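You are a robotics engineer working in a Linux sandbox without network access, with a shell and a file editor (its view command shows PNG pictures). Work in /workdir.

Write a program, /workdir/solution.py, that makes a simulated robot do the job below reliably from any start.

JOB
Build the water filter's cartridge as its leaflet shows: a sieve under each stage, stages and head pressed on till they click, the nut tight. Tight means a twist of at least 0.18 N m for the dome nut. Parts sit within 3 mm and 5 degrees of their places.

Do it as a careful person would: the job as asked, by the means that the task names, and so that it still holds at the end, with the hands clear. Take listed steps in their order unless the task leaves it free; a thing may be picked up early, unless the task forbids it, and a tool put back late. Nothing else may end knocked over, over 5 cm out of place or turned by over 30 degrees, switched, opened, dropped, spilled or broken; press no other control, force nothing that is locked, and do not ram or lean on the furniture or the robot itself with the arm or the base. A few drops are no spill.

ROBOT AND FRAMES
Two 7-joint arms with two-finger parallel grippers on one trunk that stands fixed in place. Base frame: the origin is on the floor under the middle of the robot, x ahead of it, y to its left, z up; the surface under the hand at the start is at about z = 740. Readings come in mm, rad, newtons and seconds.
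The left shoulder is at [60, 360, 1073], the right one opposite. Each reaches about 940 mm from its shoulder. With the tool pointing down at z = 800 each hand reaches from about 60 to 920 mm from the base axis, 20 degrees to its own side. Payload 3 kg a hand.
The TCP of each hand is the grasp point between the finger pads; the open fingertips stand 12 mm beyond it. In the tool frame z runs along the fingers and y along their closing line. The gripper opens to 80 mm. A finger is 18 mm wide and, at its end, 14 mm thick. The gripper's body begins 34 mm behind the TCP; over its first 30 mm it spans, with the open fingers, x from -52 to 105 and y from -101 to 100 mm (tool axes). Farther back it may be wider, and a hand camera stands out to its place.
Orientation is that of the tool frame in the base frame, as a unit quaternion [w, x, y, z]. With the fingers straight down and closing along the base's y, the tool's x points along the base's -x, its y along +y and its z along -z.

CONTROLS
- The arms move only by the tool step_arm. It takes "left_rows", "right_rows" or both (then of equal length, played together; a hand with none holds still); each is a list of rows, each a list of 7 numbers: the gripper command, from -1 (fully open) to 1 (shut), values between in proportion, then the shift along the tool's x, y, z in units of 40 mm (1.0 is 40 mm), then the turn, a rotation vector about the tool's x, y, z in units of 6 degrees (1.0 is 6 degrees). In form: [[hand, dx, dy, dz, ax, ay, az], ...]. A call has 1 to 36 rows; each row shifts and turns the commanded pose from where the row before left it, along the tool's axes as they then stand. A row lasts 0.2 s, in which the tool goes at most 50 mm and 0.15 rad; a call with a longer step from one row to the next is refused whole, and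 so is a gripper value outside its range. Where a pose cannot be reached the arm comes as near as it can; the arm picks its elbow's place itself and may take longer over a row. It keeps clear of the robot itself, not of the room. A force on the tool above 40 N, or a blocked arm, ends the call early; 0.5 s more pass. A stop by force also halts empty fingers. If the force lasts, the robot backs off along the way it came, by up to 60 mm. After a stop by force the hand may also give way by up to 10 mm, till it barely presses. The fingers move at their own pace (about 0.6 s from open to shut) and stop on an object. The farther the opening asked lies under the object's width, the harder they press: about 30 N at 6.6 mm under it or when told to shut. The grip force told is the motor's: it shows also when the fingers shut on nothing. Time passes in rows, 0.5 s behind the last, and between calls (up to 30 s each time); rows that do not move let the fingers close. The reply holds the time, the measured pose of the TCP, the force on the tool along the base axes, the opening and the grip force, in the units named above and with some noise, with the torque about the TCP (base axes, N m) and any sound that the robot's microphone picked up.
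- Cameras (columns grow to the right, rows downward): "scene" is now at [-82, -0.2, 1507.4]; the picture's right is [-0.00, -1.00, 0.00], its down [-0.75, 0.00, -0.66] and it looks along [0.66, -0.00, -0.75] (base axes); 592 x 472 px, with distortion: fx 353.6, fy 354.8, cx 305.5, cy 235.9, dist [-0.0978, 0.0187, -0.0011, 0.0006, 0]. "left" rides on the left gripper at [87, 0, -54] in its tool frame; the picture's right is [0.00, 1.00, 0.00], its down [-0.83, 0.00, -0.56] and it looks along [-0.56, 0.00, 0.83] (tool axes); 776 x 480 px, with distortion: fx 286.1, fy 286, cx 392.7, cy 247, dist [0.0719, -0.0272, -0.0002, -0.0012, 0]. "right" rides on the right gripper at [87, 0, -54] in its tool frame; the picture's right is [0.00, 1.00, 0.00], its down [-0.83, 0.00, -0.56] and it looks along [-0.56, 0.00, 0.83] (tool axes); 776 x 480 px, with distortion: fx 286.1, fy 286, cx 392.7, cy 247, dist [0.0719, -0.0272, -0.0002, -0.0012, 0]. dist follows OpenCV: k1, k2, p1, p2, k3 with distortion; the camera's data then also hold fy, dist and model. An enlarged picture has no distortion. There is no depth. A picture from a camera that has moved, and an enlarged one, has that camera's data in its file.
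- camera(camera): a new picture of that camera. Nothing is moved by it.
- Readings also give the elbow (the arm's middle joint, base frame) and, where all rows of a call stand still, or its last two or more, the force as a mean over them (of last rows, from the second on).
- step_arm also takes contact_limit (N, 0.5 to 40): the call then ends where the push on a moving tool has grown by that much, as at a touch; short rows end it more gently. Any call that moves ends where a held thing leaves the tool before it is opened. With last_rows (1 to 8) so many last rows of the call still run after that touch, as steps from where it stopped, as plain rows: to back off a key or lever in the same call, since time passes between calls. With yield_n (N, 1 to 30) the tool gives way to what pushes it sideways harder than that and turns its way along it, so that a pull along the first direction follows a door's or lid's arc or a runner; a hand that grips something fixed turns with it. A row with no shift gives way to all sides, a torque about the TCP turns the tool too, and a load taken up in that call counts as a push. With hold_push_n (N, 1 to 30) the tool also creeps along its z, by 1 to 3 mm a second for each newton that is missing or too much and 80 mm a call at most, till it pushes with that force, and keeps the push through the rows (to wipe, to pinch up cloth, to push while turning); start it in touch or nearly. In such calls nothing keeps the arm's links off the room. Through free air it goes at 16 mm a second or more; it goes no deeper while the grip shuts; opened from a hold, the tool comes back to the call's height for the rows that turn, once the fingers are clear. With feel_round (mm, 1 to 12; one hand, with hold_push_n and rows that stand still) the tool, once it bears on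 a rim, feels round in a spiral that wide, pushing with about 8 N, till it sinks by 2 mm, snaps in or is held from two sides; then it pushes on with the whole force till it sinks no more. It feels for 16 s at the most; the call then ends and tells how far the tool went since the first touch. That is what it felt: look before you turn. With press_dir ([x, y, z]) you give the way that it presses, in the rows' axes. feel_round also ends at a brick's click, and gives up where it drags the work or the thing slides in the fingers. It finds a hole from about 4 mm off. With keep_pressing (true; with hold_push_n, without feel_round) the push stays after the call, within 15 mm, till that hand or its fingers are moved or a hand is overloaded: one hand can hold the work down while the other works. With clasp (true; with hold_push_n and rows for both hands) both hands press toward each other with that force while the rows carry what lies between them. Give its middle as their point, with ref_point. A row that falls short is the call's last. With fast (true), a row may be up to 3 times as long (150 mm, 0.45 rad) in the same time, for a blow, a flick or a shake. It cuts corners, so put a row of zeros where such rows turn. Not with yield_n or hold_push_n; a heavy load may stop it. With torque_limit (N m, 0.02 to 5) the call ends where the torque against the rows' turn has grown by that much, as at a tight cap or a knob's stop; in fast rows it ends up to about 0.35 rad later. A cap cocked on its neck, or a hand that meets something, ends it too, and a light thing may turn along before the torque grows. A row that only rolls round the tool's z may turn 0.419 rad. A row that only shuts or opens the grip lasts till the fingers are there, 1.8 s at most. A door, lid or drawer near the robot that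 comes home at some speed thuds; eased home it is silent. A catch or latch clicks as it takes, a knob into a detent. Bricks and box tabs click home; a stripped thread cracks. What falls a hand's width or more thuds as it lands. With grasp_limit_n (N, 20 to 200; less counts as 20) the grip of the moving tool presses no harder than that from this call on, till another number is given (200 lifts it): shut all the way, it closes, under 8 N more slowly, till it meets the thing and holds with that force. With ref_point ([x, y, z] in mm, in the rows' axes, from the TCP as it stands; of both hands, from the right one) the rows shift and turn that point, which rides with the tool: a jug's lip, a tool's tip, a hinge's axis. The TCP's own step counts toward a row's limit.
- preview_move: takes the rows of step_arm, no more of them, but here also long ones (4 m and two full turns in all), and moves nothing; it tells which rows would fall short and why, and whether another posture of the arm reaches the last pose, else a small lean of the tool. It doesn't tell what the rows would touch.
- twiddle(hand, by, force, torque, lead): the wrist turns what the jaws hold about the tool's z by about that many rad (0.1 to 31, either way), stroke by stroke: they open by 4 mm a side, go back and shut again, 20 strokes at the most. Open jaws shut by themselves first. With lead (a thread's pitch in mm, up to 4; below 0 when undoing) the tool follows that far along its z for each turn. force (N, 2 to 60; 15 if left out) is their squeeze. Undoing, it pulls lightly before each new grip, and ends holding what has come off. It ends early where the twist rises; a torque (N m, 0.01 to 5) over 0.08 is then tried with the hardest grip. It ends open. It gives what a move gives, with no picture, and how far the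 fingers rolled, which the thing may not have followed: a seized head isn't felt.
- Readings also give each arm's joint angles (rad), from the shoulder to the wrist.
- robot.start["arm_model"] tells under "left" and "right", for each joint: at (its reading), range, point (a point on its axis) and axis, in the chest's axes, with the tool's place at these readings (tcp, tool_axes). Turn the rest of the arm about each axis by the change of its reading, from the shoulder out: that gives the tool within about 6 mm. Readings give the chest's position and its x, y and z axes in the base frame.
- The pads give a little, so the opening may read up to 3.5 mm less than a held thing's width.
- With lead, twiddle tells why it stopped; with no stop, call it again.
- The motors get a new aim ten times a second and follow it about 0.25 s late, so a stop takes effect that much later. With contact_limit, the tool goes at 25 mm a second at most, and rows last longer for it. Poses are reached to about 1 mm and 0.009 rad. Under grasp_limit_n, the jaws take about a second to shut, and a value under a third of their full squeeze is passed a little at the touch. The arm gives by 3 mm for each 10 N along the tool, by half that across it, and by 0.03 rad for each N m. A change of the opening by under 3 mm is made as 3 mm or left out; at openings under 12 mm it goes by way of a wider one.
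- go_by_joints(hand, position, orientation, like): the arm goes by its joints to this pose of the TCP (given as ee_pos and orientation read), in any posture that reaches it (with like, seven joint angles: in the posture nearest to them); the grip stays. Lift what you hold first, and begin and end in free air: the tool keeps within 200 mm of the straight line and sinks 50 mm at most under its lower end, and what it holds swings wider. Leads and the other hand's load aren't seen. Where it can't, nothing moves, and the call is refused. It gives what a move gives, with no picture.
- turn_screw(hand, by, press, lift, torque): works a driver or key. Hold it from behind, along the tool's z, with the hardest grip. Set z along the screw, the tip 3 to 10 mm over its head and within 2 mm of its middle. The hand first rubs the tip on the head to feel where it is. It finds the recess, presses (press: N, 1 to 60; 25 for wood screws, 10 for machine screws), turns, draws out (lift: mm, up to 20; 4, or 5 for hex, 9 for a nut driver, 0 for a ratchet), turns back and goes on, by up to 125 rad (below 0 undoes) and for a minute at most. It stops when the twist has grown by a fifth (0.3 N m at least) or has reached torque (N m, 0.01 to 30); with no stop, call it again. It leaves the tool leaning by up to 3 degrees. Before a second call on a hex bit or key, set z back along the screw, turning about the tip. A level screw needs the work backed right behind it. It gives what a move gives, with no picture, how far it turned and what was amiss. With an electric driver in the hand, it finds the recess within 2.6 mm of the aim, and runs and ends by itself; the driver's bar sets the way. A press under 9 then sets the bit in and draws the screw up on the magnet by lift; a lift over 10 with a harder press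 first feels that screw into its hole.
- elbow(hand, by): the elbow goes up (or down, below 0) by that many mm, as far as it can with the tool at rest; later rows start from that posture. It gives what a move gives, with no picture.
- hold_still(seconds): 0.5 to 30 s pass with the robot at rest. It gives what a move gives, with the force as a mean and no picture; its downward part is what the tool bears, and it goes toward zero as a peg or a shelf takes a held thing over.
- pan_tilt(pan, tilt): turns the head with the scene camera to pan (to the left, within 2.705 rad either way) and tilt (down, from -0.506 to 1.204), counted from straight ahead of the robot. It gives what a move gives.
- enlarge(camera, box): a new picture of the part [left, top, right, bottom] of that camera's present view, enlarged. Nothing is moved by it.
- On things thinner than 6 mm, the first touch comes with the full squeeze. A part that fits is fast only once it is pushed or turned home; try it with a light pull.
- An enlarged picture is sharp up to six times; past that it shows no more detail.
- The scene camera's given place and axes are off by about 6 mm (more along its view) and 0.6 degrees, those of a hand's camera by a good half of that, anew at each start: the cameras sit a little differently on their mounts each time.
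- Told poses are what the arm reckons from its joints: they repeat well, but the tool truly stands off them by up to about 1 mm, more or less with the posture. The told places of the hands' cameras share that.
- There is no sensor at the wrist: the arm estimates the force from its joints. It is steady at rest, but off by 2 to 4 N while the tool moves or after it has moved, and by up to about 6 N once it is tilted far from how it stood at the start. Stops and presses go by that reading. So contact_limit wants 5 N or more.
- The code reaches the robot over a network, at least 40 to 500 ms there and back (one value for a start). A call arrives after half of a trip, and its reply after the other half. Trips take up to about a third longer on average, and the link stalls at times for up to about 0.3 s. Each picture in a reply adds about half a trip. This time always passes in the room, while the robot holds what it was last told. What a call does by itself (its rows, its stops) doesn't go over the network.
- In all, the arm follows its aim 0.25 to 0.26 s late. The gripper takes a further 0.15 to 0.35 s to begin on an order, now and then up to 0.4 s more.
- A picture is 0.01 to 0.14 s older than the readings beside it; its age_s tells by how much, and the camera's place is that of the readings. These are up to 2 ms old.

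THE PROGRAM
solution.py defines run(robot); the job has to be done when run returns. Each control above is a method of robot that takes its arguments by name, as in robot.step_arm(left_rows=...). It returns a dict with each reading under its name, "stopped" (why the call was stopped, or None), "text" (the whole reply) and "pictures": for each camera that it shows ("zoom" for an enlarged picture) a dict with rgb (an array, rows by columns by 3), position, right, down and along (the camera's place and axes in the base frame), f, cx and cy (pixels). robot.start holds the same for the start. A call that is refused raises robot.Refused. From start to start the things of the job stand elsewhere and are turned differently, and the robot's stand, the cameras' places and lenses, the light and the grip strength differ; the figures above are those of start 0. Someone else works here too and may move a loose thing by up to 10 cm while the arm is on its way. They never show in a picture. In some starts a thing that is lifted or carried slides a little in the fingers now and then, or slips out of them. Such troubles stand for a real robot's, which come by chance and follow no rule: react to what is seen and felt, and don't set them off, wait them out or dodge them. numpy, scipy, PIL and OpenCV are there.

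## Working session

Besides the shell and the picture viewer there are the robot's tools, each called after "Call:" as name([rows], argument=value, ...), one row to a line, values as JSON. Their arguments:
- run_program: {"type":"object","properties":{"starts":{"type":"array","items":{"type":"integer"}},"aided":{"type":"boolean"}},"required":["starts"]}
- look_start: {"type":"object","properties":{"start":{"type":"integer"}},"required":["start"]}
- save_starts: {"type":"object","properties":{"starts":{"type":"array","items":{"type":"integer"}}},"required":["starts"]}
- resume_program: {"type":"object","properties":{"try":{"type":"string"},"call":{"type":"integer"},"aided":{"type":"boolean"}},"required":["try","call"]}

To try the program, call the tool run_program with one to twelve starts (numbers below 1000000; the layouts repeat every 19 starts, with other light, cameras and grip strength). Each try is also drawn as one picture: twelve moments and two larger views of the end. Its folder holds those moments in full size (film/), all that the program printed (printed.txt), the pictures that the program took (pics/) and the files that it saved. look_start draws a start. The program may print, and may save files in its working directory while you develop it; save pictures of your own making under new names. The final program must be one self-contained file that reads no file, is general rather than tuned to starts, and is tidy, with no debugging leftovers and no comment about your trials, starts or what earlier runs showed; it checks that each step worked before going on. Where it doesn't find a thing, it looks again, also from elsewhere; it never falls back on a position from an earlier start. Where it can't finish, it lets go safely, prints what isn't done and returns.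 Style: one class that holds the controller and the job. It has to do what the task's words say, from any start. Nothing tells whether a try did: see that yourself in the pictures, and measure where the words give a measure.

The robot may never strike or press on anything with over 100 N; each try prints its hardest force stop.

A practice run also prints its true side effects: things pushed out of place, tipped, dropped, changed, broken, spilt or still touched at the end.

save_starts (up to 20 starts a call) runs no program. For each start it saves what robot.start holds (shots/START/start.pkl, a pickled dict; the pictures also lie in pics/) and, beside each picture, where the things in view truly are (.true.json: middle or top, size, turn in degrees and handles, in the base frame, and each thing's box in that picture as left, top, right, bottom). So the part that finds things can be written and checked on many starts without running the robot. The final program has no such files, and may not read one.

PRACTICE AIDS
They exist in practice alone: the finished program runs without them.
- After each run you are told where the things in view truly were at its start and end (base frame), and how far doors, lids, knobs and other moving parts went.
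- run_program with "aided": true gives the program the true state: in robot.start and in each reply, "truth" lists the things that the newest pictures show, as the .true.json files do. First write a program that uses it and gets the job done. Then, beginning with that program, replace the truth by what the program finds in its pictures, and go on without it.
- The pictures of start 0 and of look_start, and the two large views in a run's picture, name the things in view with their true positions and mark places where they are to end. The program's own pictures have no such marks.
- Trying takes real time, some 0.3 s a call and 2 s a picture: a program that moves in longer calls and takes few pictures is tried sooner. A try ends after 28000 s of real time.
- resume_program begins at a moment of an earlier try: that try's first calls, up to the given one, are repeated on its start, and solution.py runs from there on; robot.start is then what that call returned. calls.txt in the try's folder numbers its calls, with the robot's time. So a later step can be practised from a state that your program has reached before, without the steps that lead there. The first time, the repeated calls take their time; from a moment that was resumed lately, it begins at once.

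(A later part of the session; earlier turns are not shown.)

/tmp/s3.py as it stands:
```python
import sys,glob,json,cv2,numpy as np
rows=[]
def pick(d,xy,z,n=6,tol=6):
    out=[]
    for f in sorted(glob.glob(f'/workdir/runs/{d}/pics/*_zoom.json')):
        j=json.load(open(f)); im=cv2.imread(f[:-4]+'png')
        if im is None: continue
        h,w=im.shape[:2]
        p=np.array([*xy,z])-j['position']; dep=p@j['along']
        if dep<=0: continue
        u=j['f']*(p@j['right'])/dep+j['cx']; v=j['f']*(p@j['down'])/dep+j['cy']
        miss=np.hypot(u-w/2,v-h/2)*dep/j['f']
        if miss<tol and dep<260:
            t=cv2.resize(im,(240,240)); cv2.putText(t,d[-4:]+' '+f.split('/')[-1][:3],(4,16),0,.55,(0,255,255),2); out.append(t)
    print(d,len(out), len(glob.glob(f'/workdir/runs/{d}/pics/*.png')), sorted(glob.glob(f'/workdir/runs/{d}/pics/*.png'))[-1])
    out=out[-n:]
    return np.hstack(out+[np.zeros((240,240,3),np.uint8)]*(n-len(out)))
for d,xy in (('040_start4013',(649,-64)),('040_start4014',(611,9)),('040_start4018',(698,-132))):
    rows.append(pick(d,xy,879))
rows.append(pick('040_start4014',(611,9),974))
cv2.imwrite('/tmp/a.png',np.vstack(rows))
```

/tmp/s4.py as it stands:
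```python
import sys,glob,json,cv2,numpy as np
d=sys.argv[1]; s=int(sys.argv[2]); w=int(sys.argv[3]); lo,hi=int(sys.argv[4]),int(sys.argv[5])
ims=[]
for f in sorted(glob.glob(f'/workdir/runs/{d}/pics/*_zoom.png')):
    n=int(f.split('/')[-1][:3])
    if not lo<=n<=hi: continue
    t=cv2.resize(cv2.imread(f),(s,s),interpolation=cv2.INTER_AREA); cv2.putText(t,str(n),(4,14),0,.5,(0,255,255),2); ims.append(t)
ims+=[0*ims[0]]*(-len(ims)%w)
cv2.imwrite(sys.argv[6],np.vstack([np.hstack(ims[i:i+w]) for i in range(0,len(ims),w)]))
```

View /tmp/a.png

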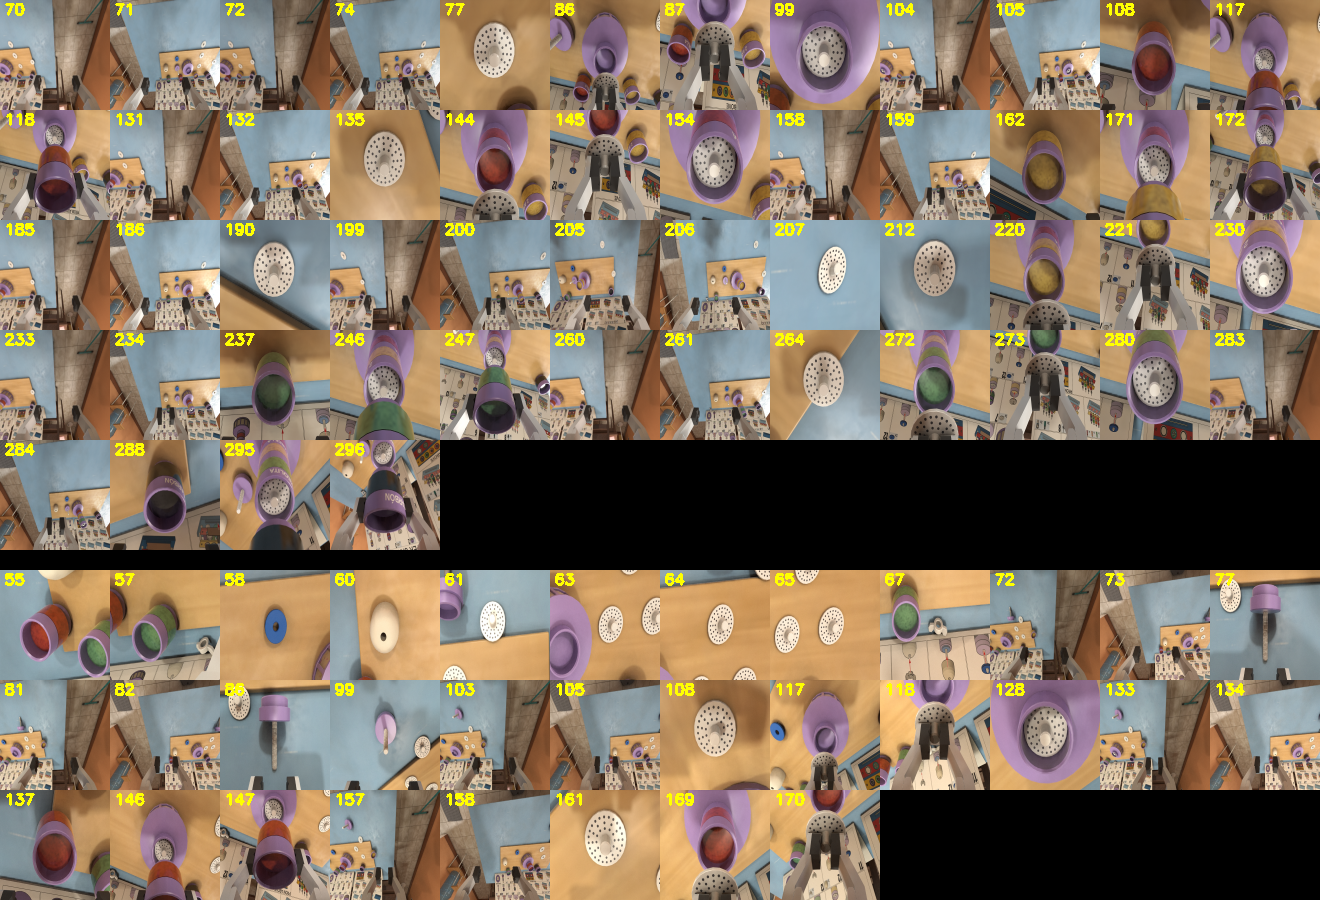

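View /workdir/runs/047_start62014/film.png

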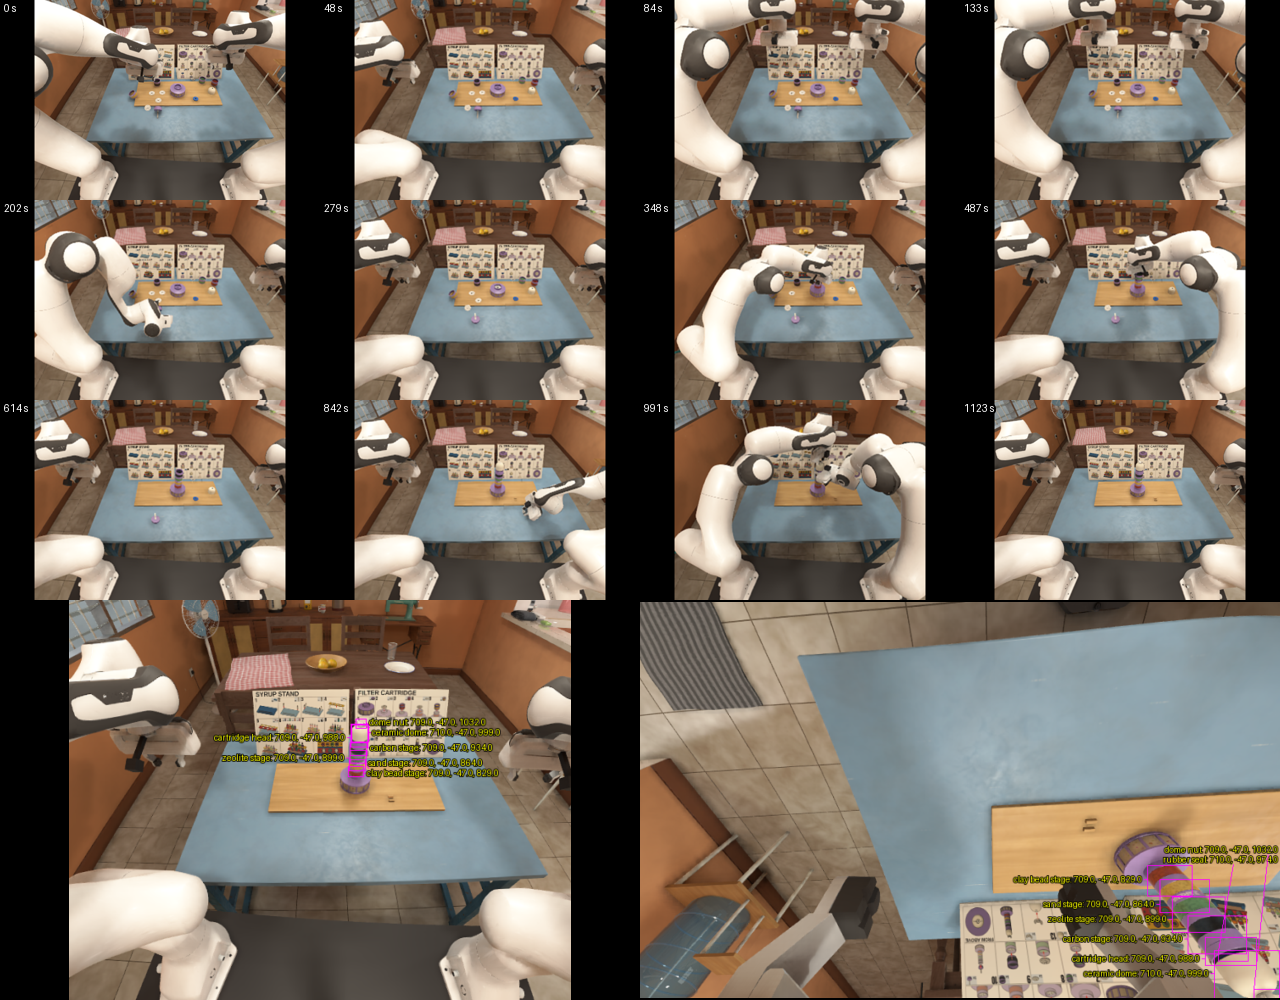

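Call:
run_program(starts=[62000,62001,62002,62003,62004,62005,62006])

```text
start 62000: the program ran to its end; ended at 1079 s after 522 calls; force stops 1, the hardest at 40 N; side effects: none; picture: runs/048_start62000/film.png
truly, at the start (base frame, mm): sieve disc middle [640.0, 162.0, 758.0], turned -87.0 degrees; sieve disc middle [643.0, 238.0, 758.0], turned -176.0 degrees; sieve disc middle [500.0, 190.0, 757.0], turned -119.0 degrees; sieve disc middle [599.0, 335.0, 758.0], turned -33.0 degrees; rubber seal middle [572.0, -101.0, 762.0], turned -87.0 degrees; ceramic dome middle [646.0, -188.0, 774.0], turned -87.0 degrees; clay bead stage middle [728.0, -334.0, 763.0], turned 122.0 degrees; sand stage middle [776.0, -79.0, 775.0], turned -4.0 degrees; zeolite stage middle [632.0, -279.0, 775.0], turned -5.0 degrees; carbon stage middle [733.0, 155.0, 775.0], turned -91.0 degrees; cartridge head middle [482.0, -165.0, 760.0], turned 6.0 degrees; dome nut middle [744.0, -155.0, 762.0], turned -134.0 degrees; mineral stone cage middle [651.0, 38.0, 784.0], turned -87.0 degrees; filter cartridge leaflet middle [934.0, -175.0, 873.0], turned -87.0 degrees; filter parts board middle [651.0, 38.0, 750.0], turned -87.0 degrees
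truly, at the end (base frame, mm): sieve disc middle [651.0, 37.0, 844.0], turned -62.0 degrees; sieve disc middle [651.0, 37.0, 808.0], turned 170.0 degrees; sieve disc middle [651.0, 37.0, 879.0], turned 26.0 degrees; sieve disc middle [650.0, 37.0, 914.0], turned -62.0 degrees; rubber seal middle [651.0, 37.0, 974.0], turned -125.0 degrees; ceramic dome middle [650.0, 37.0, 999.0], turned -70.0 degrees; clay bead stage middle [651.0, 37.0, 829.0], turned 156.0 degrees; sand stage middle [651.0, 37.0, 864.0], turned 16.0 degrees; zeolite stage middle [651.0, 37.0, 899.0], turned -1.0 degrees; carbon stage middle [651.0, 37.0, 934.0], turned -121.0 degrees; cartridge head middle [651.0, 37.0, 988.0], turned 69.0 degrees; dome nut middle [651.0, 37.0, 1032.0], turned -69.0 degrees
Setback: the sieve left the hand.
The cartridge is built.

start 62001: the program ran to its end; ended at 1226 s after 614 calls; force stops 0; side effects: none; picture: runs/048_start62001/film.png
truly, at the start (base frame, mm): sieve disc middle [650.0, 61.0, 758.0], turned -94.0 degrees; sieve disc middle [652.0, 146.0, 758.0], turned -94.0 degrees; sieve disc middle [397.0, 16.0, 747.0], turned -171.0 degrees; sieve disc middle [543.0, 201.0, 758.0], turned 153.0 degrees; rubber seal middle [550.0, -192.0, 762.0], turned -94.0 degrees; ceramic dome middle [728.0, -444.0, 762.0], turned -82.0 degrees; clay bead stage middle [591.0, -352.0, 775.0], turned -49.0 degrees; sand stage middle [779.0, -34.0, 775.0], turned -2.0 degrees; zeolite stage middle [723.0, -198.0, 775.0], turned -143.0 degrees; carbon stage middle [735.0, 139.0, 775.0], turned -100.0 degrees; cartridge head middle [389.0, -287.0, 760.0], turned 76.0 degrees; dome nut middle [456.0, -288.0, 748.0], turned -138.0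 degrees; mineral stone cage middle [646.0, -64.0, 784.0], turned -94.0 degrees; filter parts board middle [646.0, -64.0, 750.0], turned -94.0 degrees; syrup stand leaflet middle [936.0, 139.0, 873.0], turned -94.0 degrees
truly, at the end (base frame, mm): sieve disc middle [650.0, -63.0, 808.0], turned -40.0 degrees; sieve disc middle [650.0, -63.0, 844.0], turned 35.0 degrees; sieve disc middle [650.0, -64.0, 914.0], turned 132.0 degrees; rubber seal middle [650.0, -63.0, 974.0], turned -87.0 degrees; ceramic dome middle [650.0, -63.0, 999.0], turned -56.0 degrees; clay bead stage middle [650.0, -63.0, 829.0], turned -67.0 degrees; sand stage middle [650.0, -63.0, 864.0], turned 55.0 degrees; zeolite stage middle [650.0, -63.0, 899.0], turned -116.0 degrees; carbon stage middle [650.0, -63.0, 934.0], turned -118.0 degrees; cartridge head middle [650.0, -63.0, 988.0], turned 161.0 degrees; dome nut middle [650.0, -63.0, 1032.0], turned 122.0 degrees
Setback: the clay stage is not where it was.
Setback: the carbon stage left the hand.
Setback: the seal left the hand.
Setback: the nut left the hand.
The cartridge is built.

start 62002: the program ran to its end; ended at 859 s after 480 calls; force stops 0; side effects: none; picture: runs/048_start62002/film.png
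truly, at the start (base frame, mm): sieve disc middle [516.0, 161.0, 758.0], turned -96.0 degrees; sieve disc middle [610.0, 197.0, 758.0], turned 97.0 degrees; sieve disc middle [366.0, 139.0, 747.0], turned -82.0 degrees; sieve disc middle [626.0, 374.0, 747.0], turned 2.0 degrees; rubber seal middle [522.0, -124.0, 762.0], turned -91.0 degrees; ceramic dome middle [604.0, -359.0, 768.0], turned -9.0 degrees; clay bead stage middle [494.0, -264.0, 775.0], turned -149.0 degrees; sand stage middle [529.0, 252.0, 775.0], turned 102.0 degrees; zeolite stage middle [737.0, -145.0, 775.0], turned 173.0 degrees; carbon stage middle [690.0, 288.0, 775.0], turned -91.0 degrees; cartridge head middle [607.0, -116.0, 793.0], turned -91.0 degrees; dome nut middle [673.0, -366.0, 750.0], turned 116.0 degrees; mineral stone cage middle [609.0, 9.0, 784.0], turned -91.0 degrees; filter parts board middle [609.0, 9.0, 750.0], turned -91.0 degrees; filter cartridge leaflet middle [879.0, -221.0, 873.0], turned -91.0 degrees
truly, at the end (base frame, mm): sieve disc middle [613.0, 9.0, 808.0], turned -69.0 degrees; sieve disc middle [613.0, 9.0, 844.0], turned 63.0 degrees; sieve disc middle [614.0, 9.0, 879.0], turned -84.0 degrees; sieve disc middle [613.0, 9.0, 914.0], turned 41.0 degrees; rubber seal middle [613.0, 10.0, 974.0], turned -88.0 degrees; ceramic dome middle [613.0, 10.0, 999.0], turned 17.0 degrees; clay bead stage middle [613.0, 9.0, 829.0], turned -135.0 degrees; sand stage middle [613.0, 9.0, 864.0], turned 82.0 degrees; zeolite stage middle [613.0, 9.0, 899.0], turned -172.0 degrees; carbon stage middle [613.0, 9.0, 934.0], turned -85.0 degrees; cartridge head middle [613.0, 9.0, 988.0], turned -110.0 degrees; dome nut middle [613.0, 9.0, 1032.0], turned -77.0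 degrees
Setback: the left arm was stopped on its way.
Setback: the fingers did not close on the carbon stage.
The cartridge is built.

start 62003: the program ran to its end; ended at 1032 s after 584 calls; force stops 0; side effects: none; picture: runs/048_start62003/film.png
truly, at the start (base frame, mm): sieve disc middle [635.0, 87.0, 758.0], turned -92.0 degrees; sieve disc middle [634.0, 172.0, 758.0], turned -92.0 degrees; sieve disc middle [507.0, 143.0, 758.0], turned 15.0 degrees; sieve disc middle [531.0, 238.0, 758.0], turned -138.0 degrees; rubber seal middle [545.0, -170.0, 762.0], turned -92.0 degrees; ceramic dome middle [760.0, -131.0, 774.0], turned -159.0 degrees; clay bead stage middle [743.0, -317.0, 775.0], turned 120.0 degrees; sand stage middle [736.0, 75.0, 775.0], turned 69.0 degrees; zeolite stage middle [645.0, -260.0, 775.0], turned -95.0 degrees; carbon stage middle [738.0, 274.0, 775.0], turned -27.0 degrees; cartridge head middle [630.0, -163.0, 793.0], turned -92.0 degrees; dome nut middle [491.0, -306.0, 762.0], turned 121.0 degrees; syrup stand leaflet middle [918.0, 176.0, 873.0], turned -92.0 degrees; mineral stone cage middle [635.0, -38.0, 784.0], turned -92.0 degrees; filter parts board middle [635.0, -38.0, 750.0], turned -92.0 degrees
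truly, at the end (base frame, mm): sieve disc middle [640.0, -38.0, 879.0], turned -116.0 degrees; sieve disc middle [640.0, -39.0, 808.0], turned -112.0 degrees; sieve disc middle [640.0, -38.0, 844.0], turned 12.0 degrees; sieve disc middle [639.0, -38.0, 914.0], turned -157.0 degrees; rubber seal middle [641.0, -38.0, 974.0], turned -86.0 degrees; ceramic dome middle [640.0, -38.0, 999.0], turned -147.0 degrees; clay bead stage middle [640.0, -38.0, 829.0], turned 150.0 degrees; sand stage middle [640.0, -38.0, 864.0], turned 34.0 degrees; zeolite stage middle [640.0, -38.0, 899.0], turned -65.0 degrees; carbon stage middle [640.0, -38.0, 934.0], turned -61.0 degrees; cartridge head middle [640.0, -38.0, 988.0], turned -108.0 degrees; dome nut middle [640.0, -38.0, 1032.0], turned -68.0 degrees
Setback: the dome left the hand.
Setback: the zeolite stage left the hand.
Setback: the zeolite stage is not where it was.
Setback: the nut left the hand.
The cartridge is built.

start 62004: the program ran to its end; ended at 806 s after 486 calls; force stops 0; side effects: none; picture: runs/048_start62004/film.png
truly, at the start (base frame, mm): sieve disc middle [524.0, 148.0, 758.0], turned -13.0 degrees; sieve disc middle [622.0, 167.0, 758.0], turned -85.0 degrees; sieve disc middle [430.0, -194.0, 747.0], turned -108.0 degrees; sieve disc middle [700.0, 359.0, 747.0], turned 158.0 degrees; rubber seal middle [579.0, -183.0, 762.0], turned -85.0 degrees; ceramic dome middle [659.0, -399.0, 770.0], turned 146.0 degrees; clay bead stage middle [810.0, -310.0, 775.0], turned 94.0 degrees; sand stage middle [762.0, 133.0, 775.0], turned -54.0 degrees; zeolite stage middle [774.0, -103.0, 775.0], turned -150.0 degrees; carbon stage middle [732.0, 246.0, 775.0],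 turned 42.0 degrees; cartridge head middle [663.0, -165.0, 793.0], turned -85.0 degrees; dome nut middle [717.0, -257.0, 762.0], turned 149.0 degrees; mineral stone cage middle [651.0, -41.0, 784.0], turned -85.0 degrees; filter parts board middle [651.0, -41.0, 750.0], turned -85.0 degrees
truly, at the end (base frame, mm): sieve disc middle [655.0, -42.0, 844.0], turned -19.0 degrees; sieve disc middle [655.0, -42.0, 808.0], turned -108.0 degrees; sieve disc middle [655.0, -43.0, 914.0], turned 73.0 degrees; rubber seal middle [655.0, -41.0, 974.0], turned -77.0 degrees; ceramic dome middle [655.0, -42.0, 999.0], turned -106.0 degrees; clay bead stage middle [655.0, -42.0, 829.0], turned 121.0 degrees; sand stage middle [655.0, -42.0, 864.0], turned -75.0 degrees; zeolite stage middle [655.0, -42.0, 899.0], turned -140.0 degrees; carbon stage middle [655.0, -42.0, 934.0], turned 21.0 degrees; cartridge head middle [655.0, -42.0, 988.0], turned -108.0 degrees; dome nut middle [655.0, -42.0, 1032.0], turned -58.0 degrees
Setback: the sieve left the hand.
The cartridge is built.

start 62005: the program ran to its end; ended at 947 s after 463 calls; force stops 0; side effects: none; picture: runs/048_start62005/film.png
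truly, at the start (base frame, mm): sieve disc middle [465.0, 169.0, 747.0], turned 46.0 degrees; sieve disc middle [585.0, 228.0, 758.0], turned -153.0 degrees; sieve disc middle [659.0, 206.0, 758.0], turned 102.0 degrees; sieve disc middle [606.0, 438.0, 747.0], turned -37.0 degrees; rubber seal middle [596.0, -78.0, 762.0], turned -86.0 degrees; ceramic dome middle [575.0, -206.0, 774.0], turned 7.0 degrees; clay bead stage middle [779.0, -234.0, 775.0], turned -144.0 degrees; sand stage middle [613.0, 329.0, 775.0], turned -139.0 degrees; zeolite stage middle [790.0, 3.0, 775.0], turned -72.0 degrees; carbon stage middle [737.0, 400.0, 775.0], turned -71.0 degrees; cartridge head middle [681.0, -62.0, 793.0], turned -86.0 degrees; dome nut middle [816.0, -136.0, 762.0], turned -171.0 degrees; mineral stone cage middle [673.0, 63.0, 784.0], turned -86.0 degrees; filter parts board middle [673.0, 63.0, 750.0], turned -86.0 degrees; filter cartridge leaflet middle [956.0, -133.0, 873.0], turned -86.0 degrees
truly, at the end (base frame, mm): sieve disc middle [671.0, 61.0, 879.0], turned 50.0 degrees; sieve disc middle [671.0, 61.0, 844.0], turned 151.0 degrees; sieve disc middle [671.0, 61.0, 808.0], turned 120.0 degrees; sieve disc middle [671.0, 62.0, 914.0], turned -79.0 degrees; rubber seal middle [672.0, 61.0, 974.0], turned -81.0 degrees; ceramic dome middle [672.0, 61.0, 999.0], turned 23.0 degrees; clay bead stage middle [672.0, 61.0, 829.0], turned -125.0 degrees; sand stage middle [672.0, 61.0, 864.0], turned -166.0 degrees; zeolite stage middle [672.0, 61.0, 899.0], turned -65.0 degrees; carbon stage middle [672.0, 61.0, 934.0], turned -99.0 degrees; cartridge head middle [672.0, 61.0, 988.0], turned -74.0 degrees; dome nut middle [672.0, 61.0, 1032.0],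 turned -60.0 degrees
The cartridge is built.

start 62006: the program ran to its end; ended at 851 s after 490 calls; force stops 1, the hardest at 40 N; side effects: none; picture: runs/048_start62006/film.png
truly, at the start (base frame, mm): sieve disc middle [416.0, -8.0, 747.0], turned 26.0 degrees; sieve disc middle [726.0, 70.0, 758.0], turned 23.0 degrees; sieve disc middle [592.0, 37.0, 758.0], turned -68.0 degrees; sieve disc middle [714.0, 187.0, 758.0], turned 21.0 degrees; rubber seal middle [598.0, -260.0, 762.0], turned -95.0 degrees; ceramic dome middle [564.0, -356.0, 774.0], turned 148.0 degrees; clay bead stage middle [766.0, -510.0, 763.0], turned -24.0 degrees; sand stage middle [812.0, -137.0, 775.0], turned 131.0 degrees; zeolite stage middle [783.0, -260.0, 775.0], turned 126.0 degrees; carbon stage middle [760.0, -24.0, 775.0], turned 65.0 degrees; cartridge head middle [683.0, -257.0, 793.0], turned -95.0 degrees; dome nut middle [767.0, -345.0, 762.0], turned 110.0 degrees; mineral stone cage middle [694.0, -133.0, 784.0], turned -95.0 degrees; filter parts board middle [694.0, -133.0, 750.0], turned -95.0 degrees; syrup stand leaflet middle [986.0, 68.0, 873.0], turned -95.0 degrees; filter cartridge leaflet middle [947.0, -380.0, 873.0], turned -95.0 degrees
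truly, at the end (base frame, mm): sieve disc middle [699.0, -132.0, 844.0], turned -33.0 degrees; sieve disc middle [699.0, -132.0, 808.0], turned -79.0 degrees; sieve disc middle [698.0, -131.0, 914.0], turned -16.0 degrees; rubber seal middle [699.0, -131.0, 974.0], turned -95.0 degrees; ceramic dome middle [699.0, -131.0, 999.0], turned 166.0 degrees; clay bead stage middle [699.0, -131.0, 829.0], turned 10.0 degrees; sand stage middle [699.0, -131.0, 864.0], turned -59.0 degrees; zeolite stage middle [699.0, -131.0, 899.0], turned 116.0 degrees; carbon stage middle [699.0, -131.0, 934.0], turned 68.0 degrees; cartridge head middle [699.0, -131.0, 988.0], turned -119.0 degrees; dome nut middle [699.0, -131.0, 1032.0], turned 155.0 degrees
The cartridge is built.
```

```bash
cd /workdir && python3 - <<'E'
src=open('/tmp/s3.py').read().split("for d,xy in")[0]
exec(src)
rows=[pick(d,xy,879,n=3,tol=3) for d,xy in (('048_start62001',(650,-63)),('048_start62004',(654,-42)),('048_start62006',(698,-131)))]
rows=[pick(d,xy,879,n=3,tol=7) for d,xy in (('048_start62001',(650,-63)),('048_start62004',(654,-42)),('048_start62006',(698,-131)))]
cv2.imwrite('/tmp/c.png',cv2.resize(np.hstack(rows),(1320,147),interpolation=cv2.INTER_AREA))
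E
python3 /tmp/s4.py 048_start62002 110 12 215 340 /tmp/b.png; python3 - <<'E'
import cv2,numpy as np
cv2.imwrite('/tmp/a.png',np.vstack([cv2.imread('/tmp/c.png'),np.zeros((20,1320,3),np.uint8),cv2.imread('/tmp/b.png')]))
for d in ('048_start62006',):
    L=[l.split() for l in open(f'/workdir/runs/{d}/calls.txt')]
    t0=0;s=''
    for l in L[40:]:
        t=float(l[1]); s+=(f"{l[0]}E " if l[3]=='enlarge' else '') if l[3]!='step_arm' else f"{t-t0:.1f} "; t0=t
    print(s)
E
```

```text
048_start62001 0 160 /workdir/runs/048_start62001/pics/651_zoom.png
048_start62004 0 122 /workdir/runs/048_start62004/pics/518_zoom.png
048_start62006 0 114 /workdir/runs/048_start62006/pics/526_zoom.png
048_start62001 3 160 /workdir/runs/048_start62001/pics/651_zoom.png
048_start62004 4 122 /workdir/runs/048_start62004/pics/518_zoom.png
048_start62006 4 114 /workdir/runs/048_start62006/pics/526_zoom.png
41E 42E 43E 44E 45E 46E 47E 48E 49E 50E 51E 5.5 1.9 55E 56E 8.3 59E 2.7 0.8 0.8 2.3 1.2 1.6 2.1 2.7 1.2 1.4 1.4 72E 4.3 5.0 76E 4.7 0.8 2.2 1.2 1.5 4.9 2.5 1.2 1.4 1.4 88E 4.8 91E 92E 4.0 95E 2.7 0.8 2.2 1.2 1.7 2.1 103E 104E 1.5 1.6 0.8 3.1 1.4 1.6 112E 3.0 116E 117E 3.4 120E 5.3 0.8 0.8 2.2 1.7 1.6 4.6 129E 130E 1.5 1.4 0.8 0.8 2.4 2.9 1.6 1.6 2.9 141E 142E 4.3 145E 2.4 0.8 2.0 1.2 1.6 3.2 153E 154E 2.1 1.4 2.6 2.3 1.6 161E 3.0 164E 165E 8.8 168E 4.6 2.2 1.7 1.6 7.3 175E 176E 1.4 1.4 0.8 0.8 0.8 0.8 2.4 2.8 1.7 1.8 3.6 190E 191E 3.4 194E 2.5 0.8 0.8 2.2 1.2 1.6 3.1 203E 204E 1.5 0.8 1.6 2.8 2.0 1.6 212E 3.0 215E 216E 3.7 219E 5.0 2.2 1.9 1.6 3.6 226E 227E 1.4 1.6 0.8 0.8 2.4 3.1 1.2 1.9 2.8 238E 239E 4.2 242E 2.2 0.8 2.2 1.2 1.7 3.3 250E 251E 1.3 1.6 0.8 2.8 2.1 1.6 259E 3.8 262E 263E 6.7 266E 4.8 0.8 2.2 1.7 1.6 3.5 274E 275E 1.4 1.4 0.8 2.4 3.0 1.2 1.6 2.7 285E 286E 3.1 289E 3.6 0.8 0.8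 2.2 1.2 1.5 3.8 298E 299E 1.3 1.0 1.4 2.4 3.2 1.6 1.9 3.0 309E 310E 3.0 313E 2.4 0.8 2.0 1.7 1.6 4.3 321E 322E 1.3 0.8 1.4 4.6 1.6 1.6 4.1 0.8 0.8 0.8 0.8 0.8 5.9 2.0 4.3 339E 340E 2.8 344E 345E 2.7 348E 2.3 1.9 2.0 1.5 5.2 355E 356E 1.3 1.4 6.6 1.2 1.6 363E 2.8 366E 367E 2.4 370E 3.0 2.2 1.2 1.6 6.0 4.4 378E 1.8 1.5 2.8 0.8 1.7 385E 386E 1.3 1.6 0.8 0.8 0.8 0.8 1.0 3.3 1.2 0.8 1.2 399E 3.3 0.8 1.9 3.0 1.4 406E 3.3 0.8 1.4 3.6 1.2 413E 3.3 0.8 1.7 2.8 1.2 420E 3.2 0.9 1.4 3.5 1.4 427E 3.3 0.8 0.8 1.9 2.8 1.2 435E 3.3 0.8 1.7 2.8 1.2 442E 3.3 0.8 1.7 2.8 1.2 449E 3.3 0.8 1.4 2.8 1.1 456E 3.3 0.8 1.4 6.9 1.1 463E 3.3 0.9 1.7 6.7 0.8 0.8 0.8 1.0 0.8 0.8 0.8 0.9 1.2 478E 3.7 0.8 1.7 2.0 0.8 0.8 1.2 1.8 1.2 1.8 4.2 3.6 
```

View /tmp/a.png

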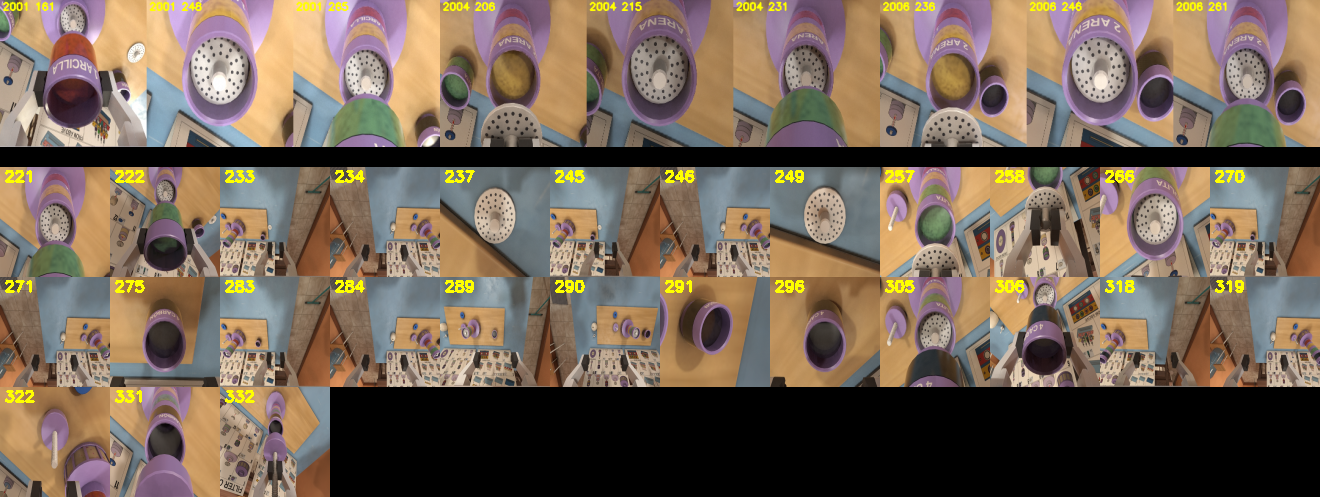

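```bash
cd /workdir && cat > solution.py <<'E'
def run(robot):
    s = robot.start
    for k in ("time", "stopped", "heard", "left_ee_pos", "left_ft_force", "left_grip_width", "right_ee_pos", "right_ft_force", "right_grip_width"):
        print(k, s.get(k))
E
```

```text
(no output)
```

Call:
resume_program(try="048_start62006", call=199)

```text
start 62006: the program ran to its end; ended at 380 s after 0 calls; force stops 0; side effects: fc sieve0 is still touched; picture: runs/049_start62006/film.png
truly, at the start (base frame, mm): sieve disc middle [416.0, -8.0, 747.0], turned 26.0 degrees; sieve disc middle [726.0, 70.0, 758.0], turned 23.0 degrees; sieve disc middle [592.0, 37.0, 758.0], turned -68.0 degrees; sieve disc middle [714.0, 187.0, 758.0], turned 21.0 degrees; rubber seal middle [598.0, -260.0, 762.0], turned -95.0 degrees; ceramic dome middle [564.0, -356.0, 774.0], turned 148.0 degrees; clay bead stage middle [766.0, -510.0, 763.0], turned -24.0 degrees; sand stage middle [812.0, -137.0, 775.0], turned 131.0 degrees; zeolite stage middle [783.0, -260.0, 775.0], turned 126.0 degrees; carbon stage middle [760.0, -24.0, 775.0], turned 65.0 degrees; cartridge head middle [683.0, -257.0, 793.0], turned -95.0 degrees; dome nut middle [767.0, -345.0, 762.0], turned 110.0 degrees; mineral stone cage middle [694.0, -133.0, 784.0], turned -95.0 degrees; filter parts board middle [694.0, -133.0, 750.0], turned -95.0 degrees; syrup stand leaflet middle [986.0, 68.0, 873.0], turned -95.0 degrees; filter cartridge leaflet middle [947.0, -380.0, 873.0], turned -95.0 degrees
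truly, at the end (base frame, mm): sieve disc middle [416.0, -8.0, 747.0], turned 26.0 degrees; sieve disc middle [698.0, -132.0, 844.0], turned -32.0 degrees; sieve disc middle [697.0, -133.0, 808.0], turned -78.0 degrees; sieve disc middle [510.0, 145.0, 747.0], turned 11.0 degrees; rubber seal middle [598.0, -260.0, 762.0], turned -95.0 degrees; ceramic dome middle [564.0, -356.0, 774.0], turned 148.0 degrees; clay bead stage middle [698.0, -132.0, 829.0], turned 11.0 degrees; sand stage middle [698.0, -132.0, 864.0], turned -59.0 degrees; zeolite stage middle [783.0, -260.0, 775.0], turned 126.0 degrees; carbon stage middle [760.0, -24.0, 775.0], turned 65.0 degrees; cartridge head middle [683.0, -257.0, 793.0], turned -95.0 degrees; dome nut middle [448.0, -278.0, 750.0], turned -168.0 degrees; filter parts board middle [694.0, -132.0, 750.0], turned -95.0 degrees; mineral stone cage middle [697.0, -132.0, 784.0], turned -95.0 degrees
time 380.1
stopped None
heard None
left_ee_pos [399.1, 450.6, 1099.0]
left_ft_force [-0.5, 0.1, 0.4]
left_grip_width 70.4
right_ee_pos [416.5, -6.8, 757.7]
right_ft_force [0.3, -0.9, -0.5]
right_grip_width 10.4
```

Call:
resume_program(try="048_start62006", call=380)

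```text
start 62006: the program ran to its end; ended at 679 s after 0 calls; force stops 0; side effects: fc nut is still touched; picture: runs/050_start62006/film.png
truly, at the start (base frame, mm): sieve disc middle [416.0, -8.0, 747.0], turned 26.0 degrees; sieve disc middle [726.0, 70.0, 758.0], turned 23.0 degrees; sieve disc middle [592.0, 37.0, 758.0], turned -68.0 degrees; sieve disc middle [714.0, 187.0, 758.0], turned 21.0 degrees; rubber seal middle [598.0, -260.0, 762.0], turned -95.0 degrees; ceramic dome middle [564.0, -356.0, 774.0], turned 148.0 degrees; clay bead stage middle [766.0, -510.0, 763.0], turned -24.0 degrees; sand stage middle [812.0, -137.0, 775.0], turned 131.0 degrees; zeolite stage middle [783.0, -260.0, 775.0], turned 126.0 degrees; carbon stage middle [760.0, -24.0, 775.0], turned 65.0 degrees; cartridge head middle [683.0, -257.0, 793.0], turned -95.0 degrees; dome nut middle [767.0, -345.0, 762.0], turned 110.0 degrees; mineral stone cage middle [694.0, -133.0, 784.0], turned -95.0 degrees; filter parts board middle [694.0, -133.0, 750.0], turned -95.0 degrees; syrup stand leaflet middle [986.0, 68.0, 873.0], turned -95.0 degrees; filter cartridge leaflet middle [947.0, -380.0, 873.0], turned -95.0 degrees
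truly, at the end (base frame, mm): sieve disc middle [698.0, -131.0, 879.0], turned -5.0 degrees; sieve disc middle [698.0, -131.0, 914.0], turned -15.0 degrees; ceramic dome middle [699.0, -131.0, 999.0], turned 167.0 degrees; clay bead stage middle [698.0, -131.0, 829.0], turned 11.0 degrees; sand stage middle [698.0, -131.0, 864.0], turned -58.0 degrees; zeolite stage middle [698.0, -131.0, 899.0], turned 117.0 degrees; carbon stage middle [698.0, -131.0, 934.0], turned 69.0 degrees; cartridge head middle [698.0, -131.0, 988.0], turned -117.0 degrees; dome nut middle [699.0, -132.0, 1085.0], turned -70.0 degrees; mineral stone cage middle [698.0, -131.0, 784.0], turned -95.0 degrees; filter parts board middle [694.0, -132.0, 750.0], turned -95.0 degrees; syrup stand leaflet middle [986.0, 68.0, 873.0], turned -95.0 degrees; filter cartridge leaflet middle [947.0, -380.0, 873.0], turned -95.0 degrees
time 678.9
stopped None
heard None
left_ee_pos [679.4, -86.4, 966.7]
left_ft_force [-1.3, -1.0, -1.6]
left_grip_width 80.0
right_ee_pos [698.8, -131.1, 1089.1]
right_ft_force [1.1, 0.7, -1.3]
right_grip_width 18.6
```

Call:
resume_program(try="048_start62006", call=424)

```text
start 62006: the program ran to its end; ended at 744 s after 0 calls; force stops 1, the hardest at 40 N; side effects: fc stage3 is still touched; fc head is still touched; fc nut is still touched; picture: runs/051_start62006/film.png
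truly, at the start (base frame, mm): sieve disc middle [416.0, -8.0, 747.0], turned 26.0 degrees; sieve disc middle [726.0, 70.0, 758.0], turned 23.0 degrees; sieve disc middle [592.0, 37.0, 758.0], turned -68.0 degrees; sieve disc middle [714.0, 187.0, 758.0], turned 21.0 degrees; rubber seal middle [598.0, -260.0, 762.0], turned -95.0 degrees; ceramic dome middle [564.0, -356.0, 774.0], turned 148.0 degrees; clay bead stage middle [766.0, -510.0, 763.0], turned -24.0 degrees; sand stage middle [812.0, -137.0, 775.0], turned 131.0 degrees; zeolite stage middle [783.0, -260.0, 775.0], turned 126.0 degrees; carbon stage middle [760.0, -24.0, 775.0], turned 65.0 degrees; cartridge head middle [683.0, -257.0, 793.0], turned -95.0 degrees; dome nut middle [767.0, -345.0, 762.0], turned 110.0 degrees; mineral stone cage middle [694.0, -133.0, 784.0], turned -95.0 degrees; filter parts board middle [694.0, -133.0, 750.0], turned -95.0 degrees; syrup stand leaflet middle [986.0, 68.0, 873.0], turned -95.0 degrees; filter cartridge leaflet middle [947.0, -380.0, 873.0], turned -95.0 degrees
truly, at the end (base frame, mm): ceramic dome middle [700.0, -131.0, 999.0], turned 168.0 degrees; clay bead stage middle [699.0, -131.0, 829.0], turned 11.0 degrees; sand stage middle [699.0, -131.0, 864.0], turned -59.0 degrees; zeolite stage middle [699.0, -131.0, 899.0], turned 116.0 degrees; carbon stage middle [699.0, -131.0, 934.0], turned 69.0 degrees; cartridge head middle [699.0, -131.0, 988.0], turned -118.0 degrees; dome nut middle [699.0, -131.0, 1036.0], turned 110.0 degrees; mineral stone cage middle [699.0, -131.0, 784.0], turned -95.0 degrees; filter parts board middle [694.0, -132.0, 750.0], turned -95.0 degrees; syrup stand leaflet middle [986.0, 68.0, 873.0], turned -95.0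 degrees; filter cartridge leaflet middle [947.0, -380.0, 873.0], turned -95.0 degrees
time 744.0
stopped None
heard None
left_ee_pos [699.1, -131.9, 964.7]
left_ft_force [-1.3, -0.8, -1.4]
left_grip_width 56.4
right_ee_pos [699.4, -131.4, 1037.9]
right_ft_force [0.5, -1.2, -1.4]
right_grip_width 18.6
```

Call:
resume_program(try="048_start62006", call=409)

```text
start 62006: the program ran to its end; ended at 718 s after 0 calls; force stops 1, the hardest at 40 N; side effects: fc stage3 is still touched; fc head is still touched; fc nut is still touched; picture: runs/052_start62006/film.png
truly, at the start (base frame, mm): sieve disc middle [416.0, -8.0, 747.0], turned 26.0 degrees; sieve disc middle [726.0, 70.0, 758.0], turned 23.0 degrees; sieve disc middle [592.0, 37.0, 758.0], turned -68.0 degrees; sieve disc middle [714.0, 187.0, 758.0], turned 21.0 degrees; rubber seal middle [598.0, -260.0, 762.0], turned -95.0 degrees; ceramic dome middle [564.0, -356.0, 774.0], turned 148.0 degrees; clay bead stage middle [766.0, -510.0, 763.0], turned -24.0 degrees; sand stage middle [812.0, -137.0, 775.0], turned 131.0 degrees; zeolite stage middle [783.0, -260.0, 775.0], turned 126.0 degrees; carbon stage middle [760.0, -24.0, 775.0], turned 65.0 degrees; cartridge head middle [683.0, -257.0, 793.0], turned -95.0 degrees; dome nut middle [767.0, -345.0, 762.0], turned 110.0 degrees; mineral stone cage middle [694.0, -133.0, 784.0], turned -95.0 degrees; filter parts board middle [694.0, -133.0, 750.0], turned -95.0 degrees; syrup stand leaflet middle [986.0, 68.0, 873.0], turned -95.0 degrees; filter cartridge leaflet middle [947.0, -380.0, 873.0], turned -95.0 degrees
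truly, at the end (base frame, mm): ceramic dome middle [699.0, -131.0, 999.0], turned 168.0 degrees; clay bead stage middle [699.0, -131.0, 829.0], turned 11.0 degrees; sand stage middle [699.0, -131.0, 864.0], turned -59.0 degrees; zeolite stage middle [699.0, -131.0, 899.0], turned 117.0 degrees; carbon stage middle [699.0, -131.0, 934.0], turned 69.0 degrees; cartridge head middle [699.0, -131.0, 988.0], turned -117.0 degrees; dome nut middle [699.0, -131.0, 1038.0], turned -70.0 degrees; mineral stone cage middle [699.0, -131.0, 784.0], turned -95.0 degrees; filter parts board middle [694.0, -132.0, 750.0], turned -95.0 degrees; syrup stand leaflet middle [986.0, 68.0, 873.0], turned -95.0 degrees; filter cartridge leaflet middle [947.0, -380.0, 873.0], turned -95.0 degrees
time 718.0
stopped None
heard None
left_ee_pos [699.0, -132.0, 964.7]
left_ft_force [-2.3, -1.6, -1.4]
left_grip_width 56.4
right_ee_pos [699.2, -131.1, 1041.4]
right_ft_force [2.4, 0.1, 0.5]
right_grip_width 18.6
```

Call:
resume_program(try="048_start62006", call=402)

```text
start 62006: the program ran to its end; ended at 707 s after 0 calls; force stops 1, the hardest at 40 N; side effects: fc stage3 is still touched; fc head is still touched; fc nut is still touched; picture: runs/053_start62006/film.png
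truly, at the start (base frame, mm): sieve disc middle [416.0, -8.0, 747.0], turned 26.0 degrees; sieve disc middle [726.0, 70.0, 758.0], turned 23.0 degrees; sieve disc middle [592.0, 37.0, 758.0], turned -68.0 degrees; sieve disc middle [714.0, 187.0, 758.0], turned 21.0 degrees; rubber seal middle [598.0, -260.0, 762.0], turned -95.0 degrees; ceramic dome middle [564.0, -356.0, 774.0], turned 148.0 degrees; clay bead stage middle [766.0, -510.0, 763.0], turned -24.0 degrees; sand stage middle [812.0, -137.0, 775.0], turned 131.0 degrees; zeolite stage middle [783.0, -260.0, 775.0], turned 126.0 degrees; carbon stage middle [760.0, -24.0, 775.0], turned 65.0 degrees; cartridge head middle [683.0, -257.0, 793.0], turned -95.0 degrees; dome nut middle [767.0, -345.0, 762.0], turned 110.0 degrees; mineral stone cage middle [694.0, -133.0, 784.0], turned -95.0 degrees; filter parts board middle [694.0, -133.0, 750.0], turned -95.0 degrees; syrup stand leaflet middle [986.0, 68.0, 873.0], turned -95.0 degrees; filter cartridge leaflet middle [947.0, -380.0, 873.0], turned -95.0 degrees
truly, at the end (base frame, mm): ceramic dome middle [699.0, -131.0, 999.0], turned 168.0 degrees; clay bead stage middle [698.0, -131.0, 829.0], turned 11.0 degrees; sand stage middle [698.0, -131.0, 864.0], turned -59.0 degrees; zeolite stage middle [699.0, -131.0, 899.0], turned 117.0 degrees; carbon stage middle [699.0, -131.0, 934.0], turned 69.0 degrees; cartridge head middle [699.0, -131.0, 988.0], turned -117.0 degrees; dome nut middle [699.0, -131.0, 1039.0], turned 110.0 degrees; mineral stone cage middle [698.0, -131.0, 784.0], turned -95.0 degrees; filter parts board middle [694.0, -132.0, 750.0], turned -95.0 degrees; syrup stand leaflet middle [986.0, 68.0, 873.0], turned -95.0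 degrees; filter cartridge leaflet middle [947.0, -380.0, 873.0], turned -95.0 degrees
time 706.9
stopped None
heard None
left_ee_pos [699.0, -132.0, 964.7]
left_ft_force [-1.4, -0.6, -1.5]
left_grip_width 56.4
right_ee_pos [699.4, -131.1, 1041.6]
right_ft_force [1.1, 0.1, 1.5]
right_grip_width 18.6
```

Call:
resume_program(try="048_start62006", call=394)

```text
start 62006: the program ran to its end; ended at 697 s after 0 calls; force stops 1, the hardest at 40 N; side effects: fc stage3 is still touched; fc head is still touched; fc nut is still touched; picture: runs/054_start62006/film.png
truly, at the start (base frame, mm): sieve disc middle [416.0, -8.0, 747.0], turned 26.0 degrees; sieve disc middle [726.0, 70.0, 758.0], turned 23.0 degrees; sieve disc middle [592.0, 37.0, 758.0], turned -68.0 degrees; sieve disc middle [714.0, 187.0, 758.0], turned 21.0 degrees; rubber seal middle [598.0, -260.0, 762.0], turned -95.0 degrees; ceramic dome middle [564.0, -356.0, 774.0], turned 148.0 degrees; clay bead stage middle [766.0, -510.0, 763.0], turned -24.0 degrees; sand stage middle [812.0, -137.0, 775.0], turned 131.0 degrees; zeolite stage middle [783.0, -260.0, 775.0], turned 126.0 degrees; carbon stage middle [760.0, -24.0, 775.0], turned 65.0 degrees; cartridge head middle [683.0, -257.0, 793.0], turned -95.0 degrees; dome nut middle [767.0, -345.0, 762.0], turned 110.0 degrees; mineral stone cage middle [694.0, -133.0, 784.0], turned -95.0 degrees; filter parts board middle [694.0, -133.0, 750.0], turned -95.0 degrees; syrup stand leaflet middle [986.0, 68.0, 873.0], turned -95.0 degrees; filter cartridge leaflet middle [947.0, -380.0, 873.0], turned -95.0 degrees
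truly, at the end (base frame, mm): ceramic dome middle [699.0, -131.0, 999.0], turned 168.0 degrees; clay bead stage middle [698.0, -131.0, 829.0], turned 11.0 degrees; sand stage middle [698.0, -131.0, 864.0], turned -59.0 degrees; zeolite stage middle [698.0, -131.0, 899.0], turned 117.0 degrees; carbon stage middle [699.0, -131.0, 934.0], turned 69.0 degrees; cartridge head middle [699.0, -131.0, 988.0], turned -117.0 degrees; dome nut middle [699.0, -131.0, 1039.0], turned 110.0 degrees; mineral stone cage middle [698.0, -131.0, 785.0], turned -95.0 degrees; filter parts board middle [694.0, -132.0, 750.0], turned -95.0 degrees; syrup stand leaflet middle [986.0, 68.0, 873.0], turned -95.0 degrees; filter cartridge leaflet middle [947.0, -380.0, 873.0], turned -95.0 degrees
time 696.6
stopped None
heard None
left_ee_pos [698.9, -132.0, 964.6]
left_ft_force [-2.0, 0.6, -1.9]
left_grip_width 56.4
right_ee_pos [699.7, -132.2, 1043.0]
right_ft_force [1.3, -1.1, -1.6]
right_grip_width 18.6
```

Call:
resume_program(try="048_start62006", call=383)

```text
start 62006: the program ran to its end; ended at 684 s after 0 calls; force stops 0; side effects: fc stage3 is still touched; fc head is still touched; fc nut is still touched; picture: runs/055_start62006/film.png
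truly, at the start (base frame, mm): sieve disc middle [416.0, -8.0, 747.0], turned 26.0 degrees; sieve disc middle [726.0, 70.0, 758.0], turned 23.0 degrees; sieve disc middle [592.0, 37.0, 758.0], turned -68.0 degrees; sieve disc middle [714.0, 187.0, 758.0], turned 21.0 degrees; rubber seal middle [598.0, -260.0, 762.0], turned -95.0 degrees; ceramic dome middle [564.0, -356.0, 774.0], turned 148.0 degrees; clay bead stage middle [766.0, -510.0, 763.0], turned -24.0 degrees; sand stage middle [812.0, -137.0, 775.0], turned 131.0 degrees; zeolite stage middle [783.0, -260.0, 775.0], turned 126.0 degrees; carbon stage middle [760.0, -24.0, 775.0], turned 65.0 degrees; cartridge head middle [683.0, -257.0, 793.0], turned -95.0 degrees; dome nut middle [767.0, -345.0, 762.0], turned 110.0 degrees; mineral stone cage middle [694.0, -133.0, 784.0], turned -95.0 degrees; filter parts board middle [694.0, -133.0, 750.0], turned -95.0 degrees; syrup stand leaflet middle [986.0, 68.0, 873.0], turned -95.0 degrees; filter cartridge leaflet middle [947.0, -380.0, 873.0], turned -95.0 degrees
truly, at the end (base frame, mm): ceramic dome middle [699.0, -131.0, 999.0], turned 167.0 degrees; clay bead stage middle [698.0, -131.0, 829.0], turned 11.0 degrees; sand stage middle [698.0, -131.0, 864.0], turned -58.0 degrees; zeolite stage middle [698.0, -131.0, 899.0], turned 117.0 degrees; carbon stage middle [698.0, -131.0, 934.0], turned 69.0 degrees; cartridge head middle [699.0, -131.0, 988.0], turned -117.0 degrees; dome nut middle [699.0, -132.0, 1085.0], turned -70.0 degrees; mineral stone cage middle [698.0, -131.0, 784.0], turned -95.0 degrees; filter parts board middle [694.0, -132.0, 750.0], turned -95.0 degrees; syrup stand leaflet middle [986.0, 68.0, 873.0], turned -95.0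 degrees; filter cartridge leaflet middle [947.0, -380.0, 873.0], turned -95.0 degrees
time 684.2
stopped None
heard None
left_ee_pos [698.8, -132.2, 965.1]
left_ft_force [-0.6, -0.3, -1.3]
left_grip_width 56.4
right_ee_pos [698.9, -131.1, 1089.4]
right_ft_force [1.2, 0.4, -1.3]
right_grip_width 18.6
```

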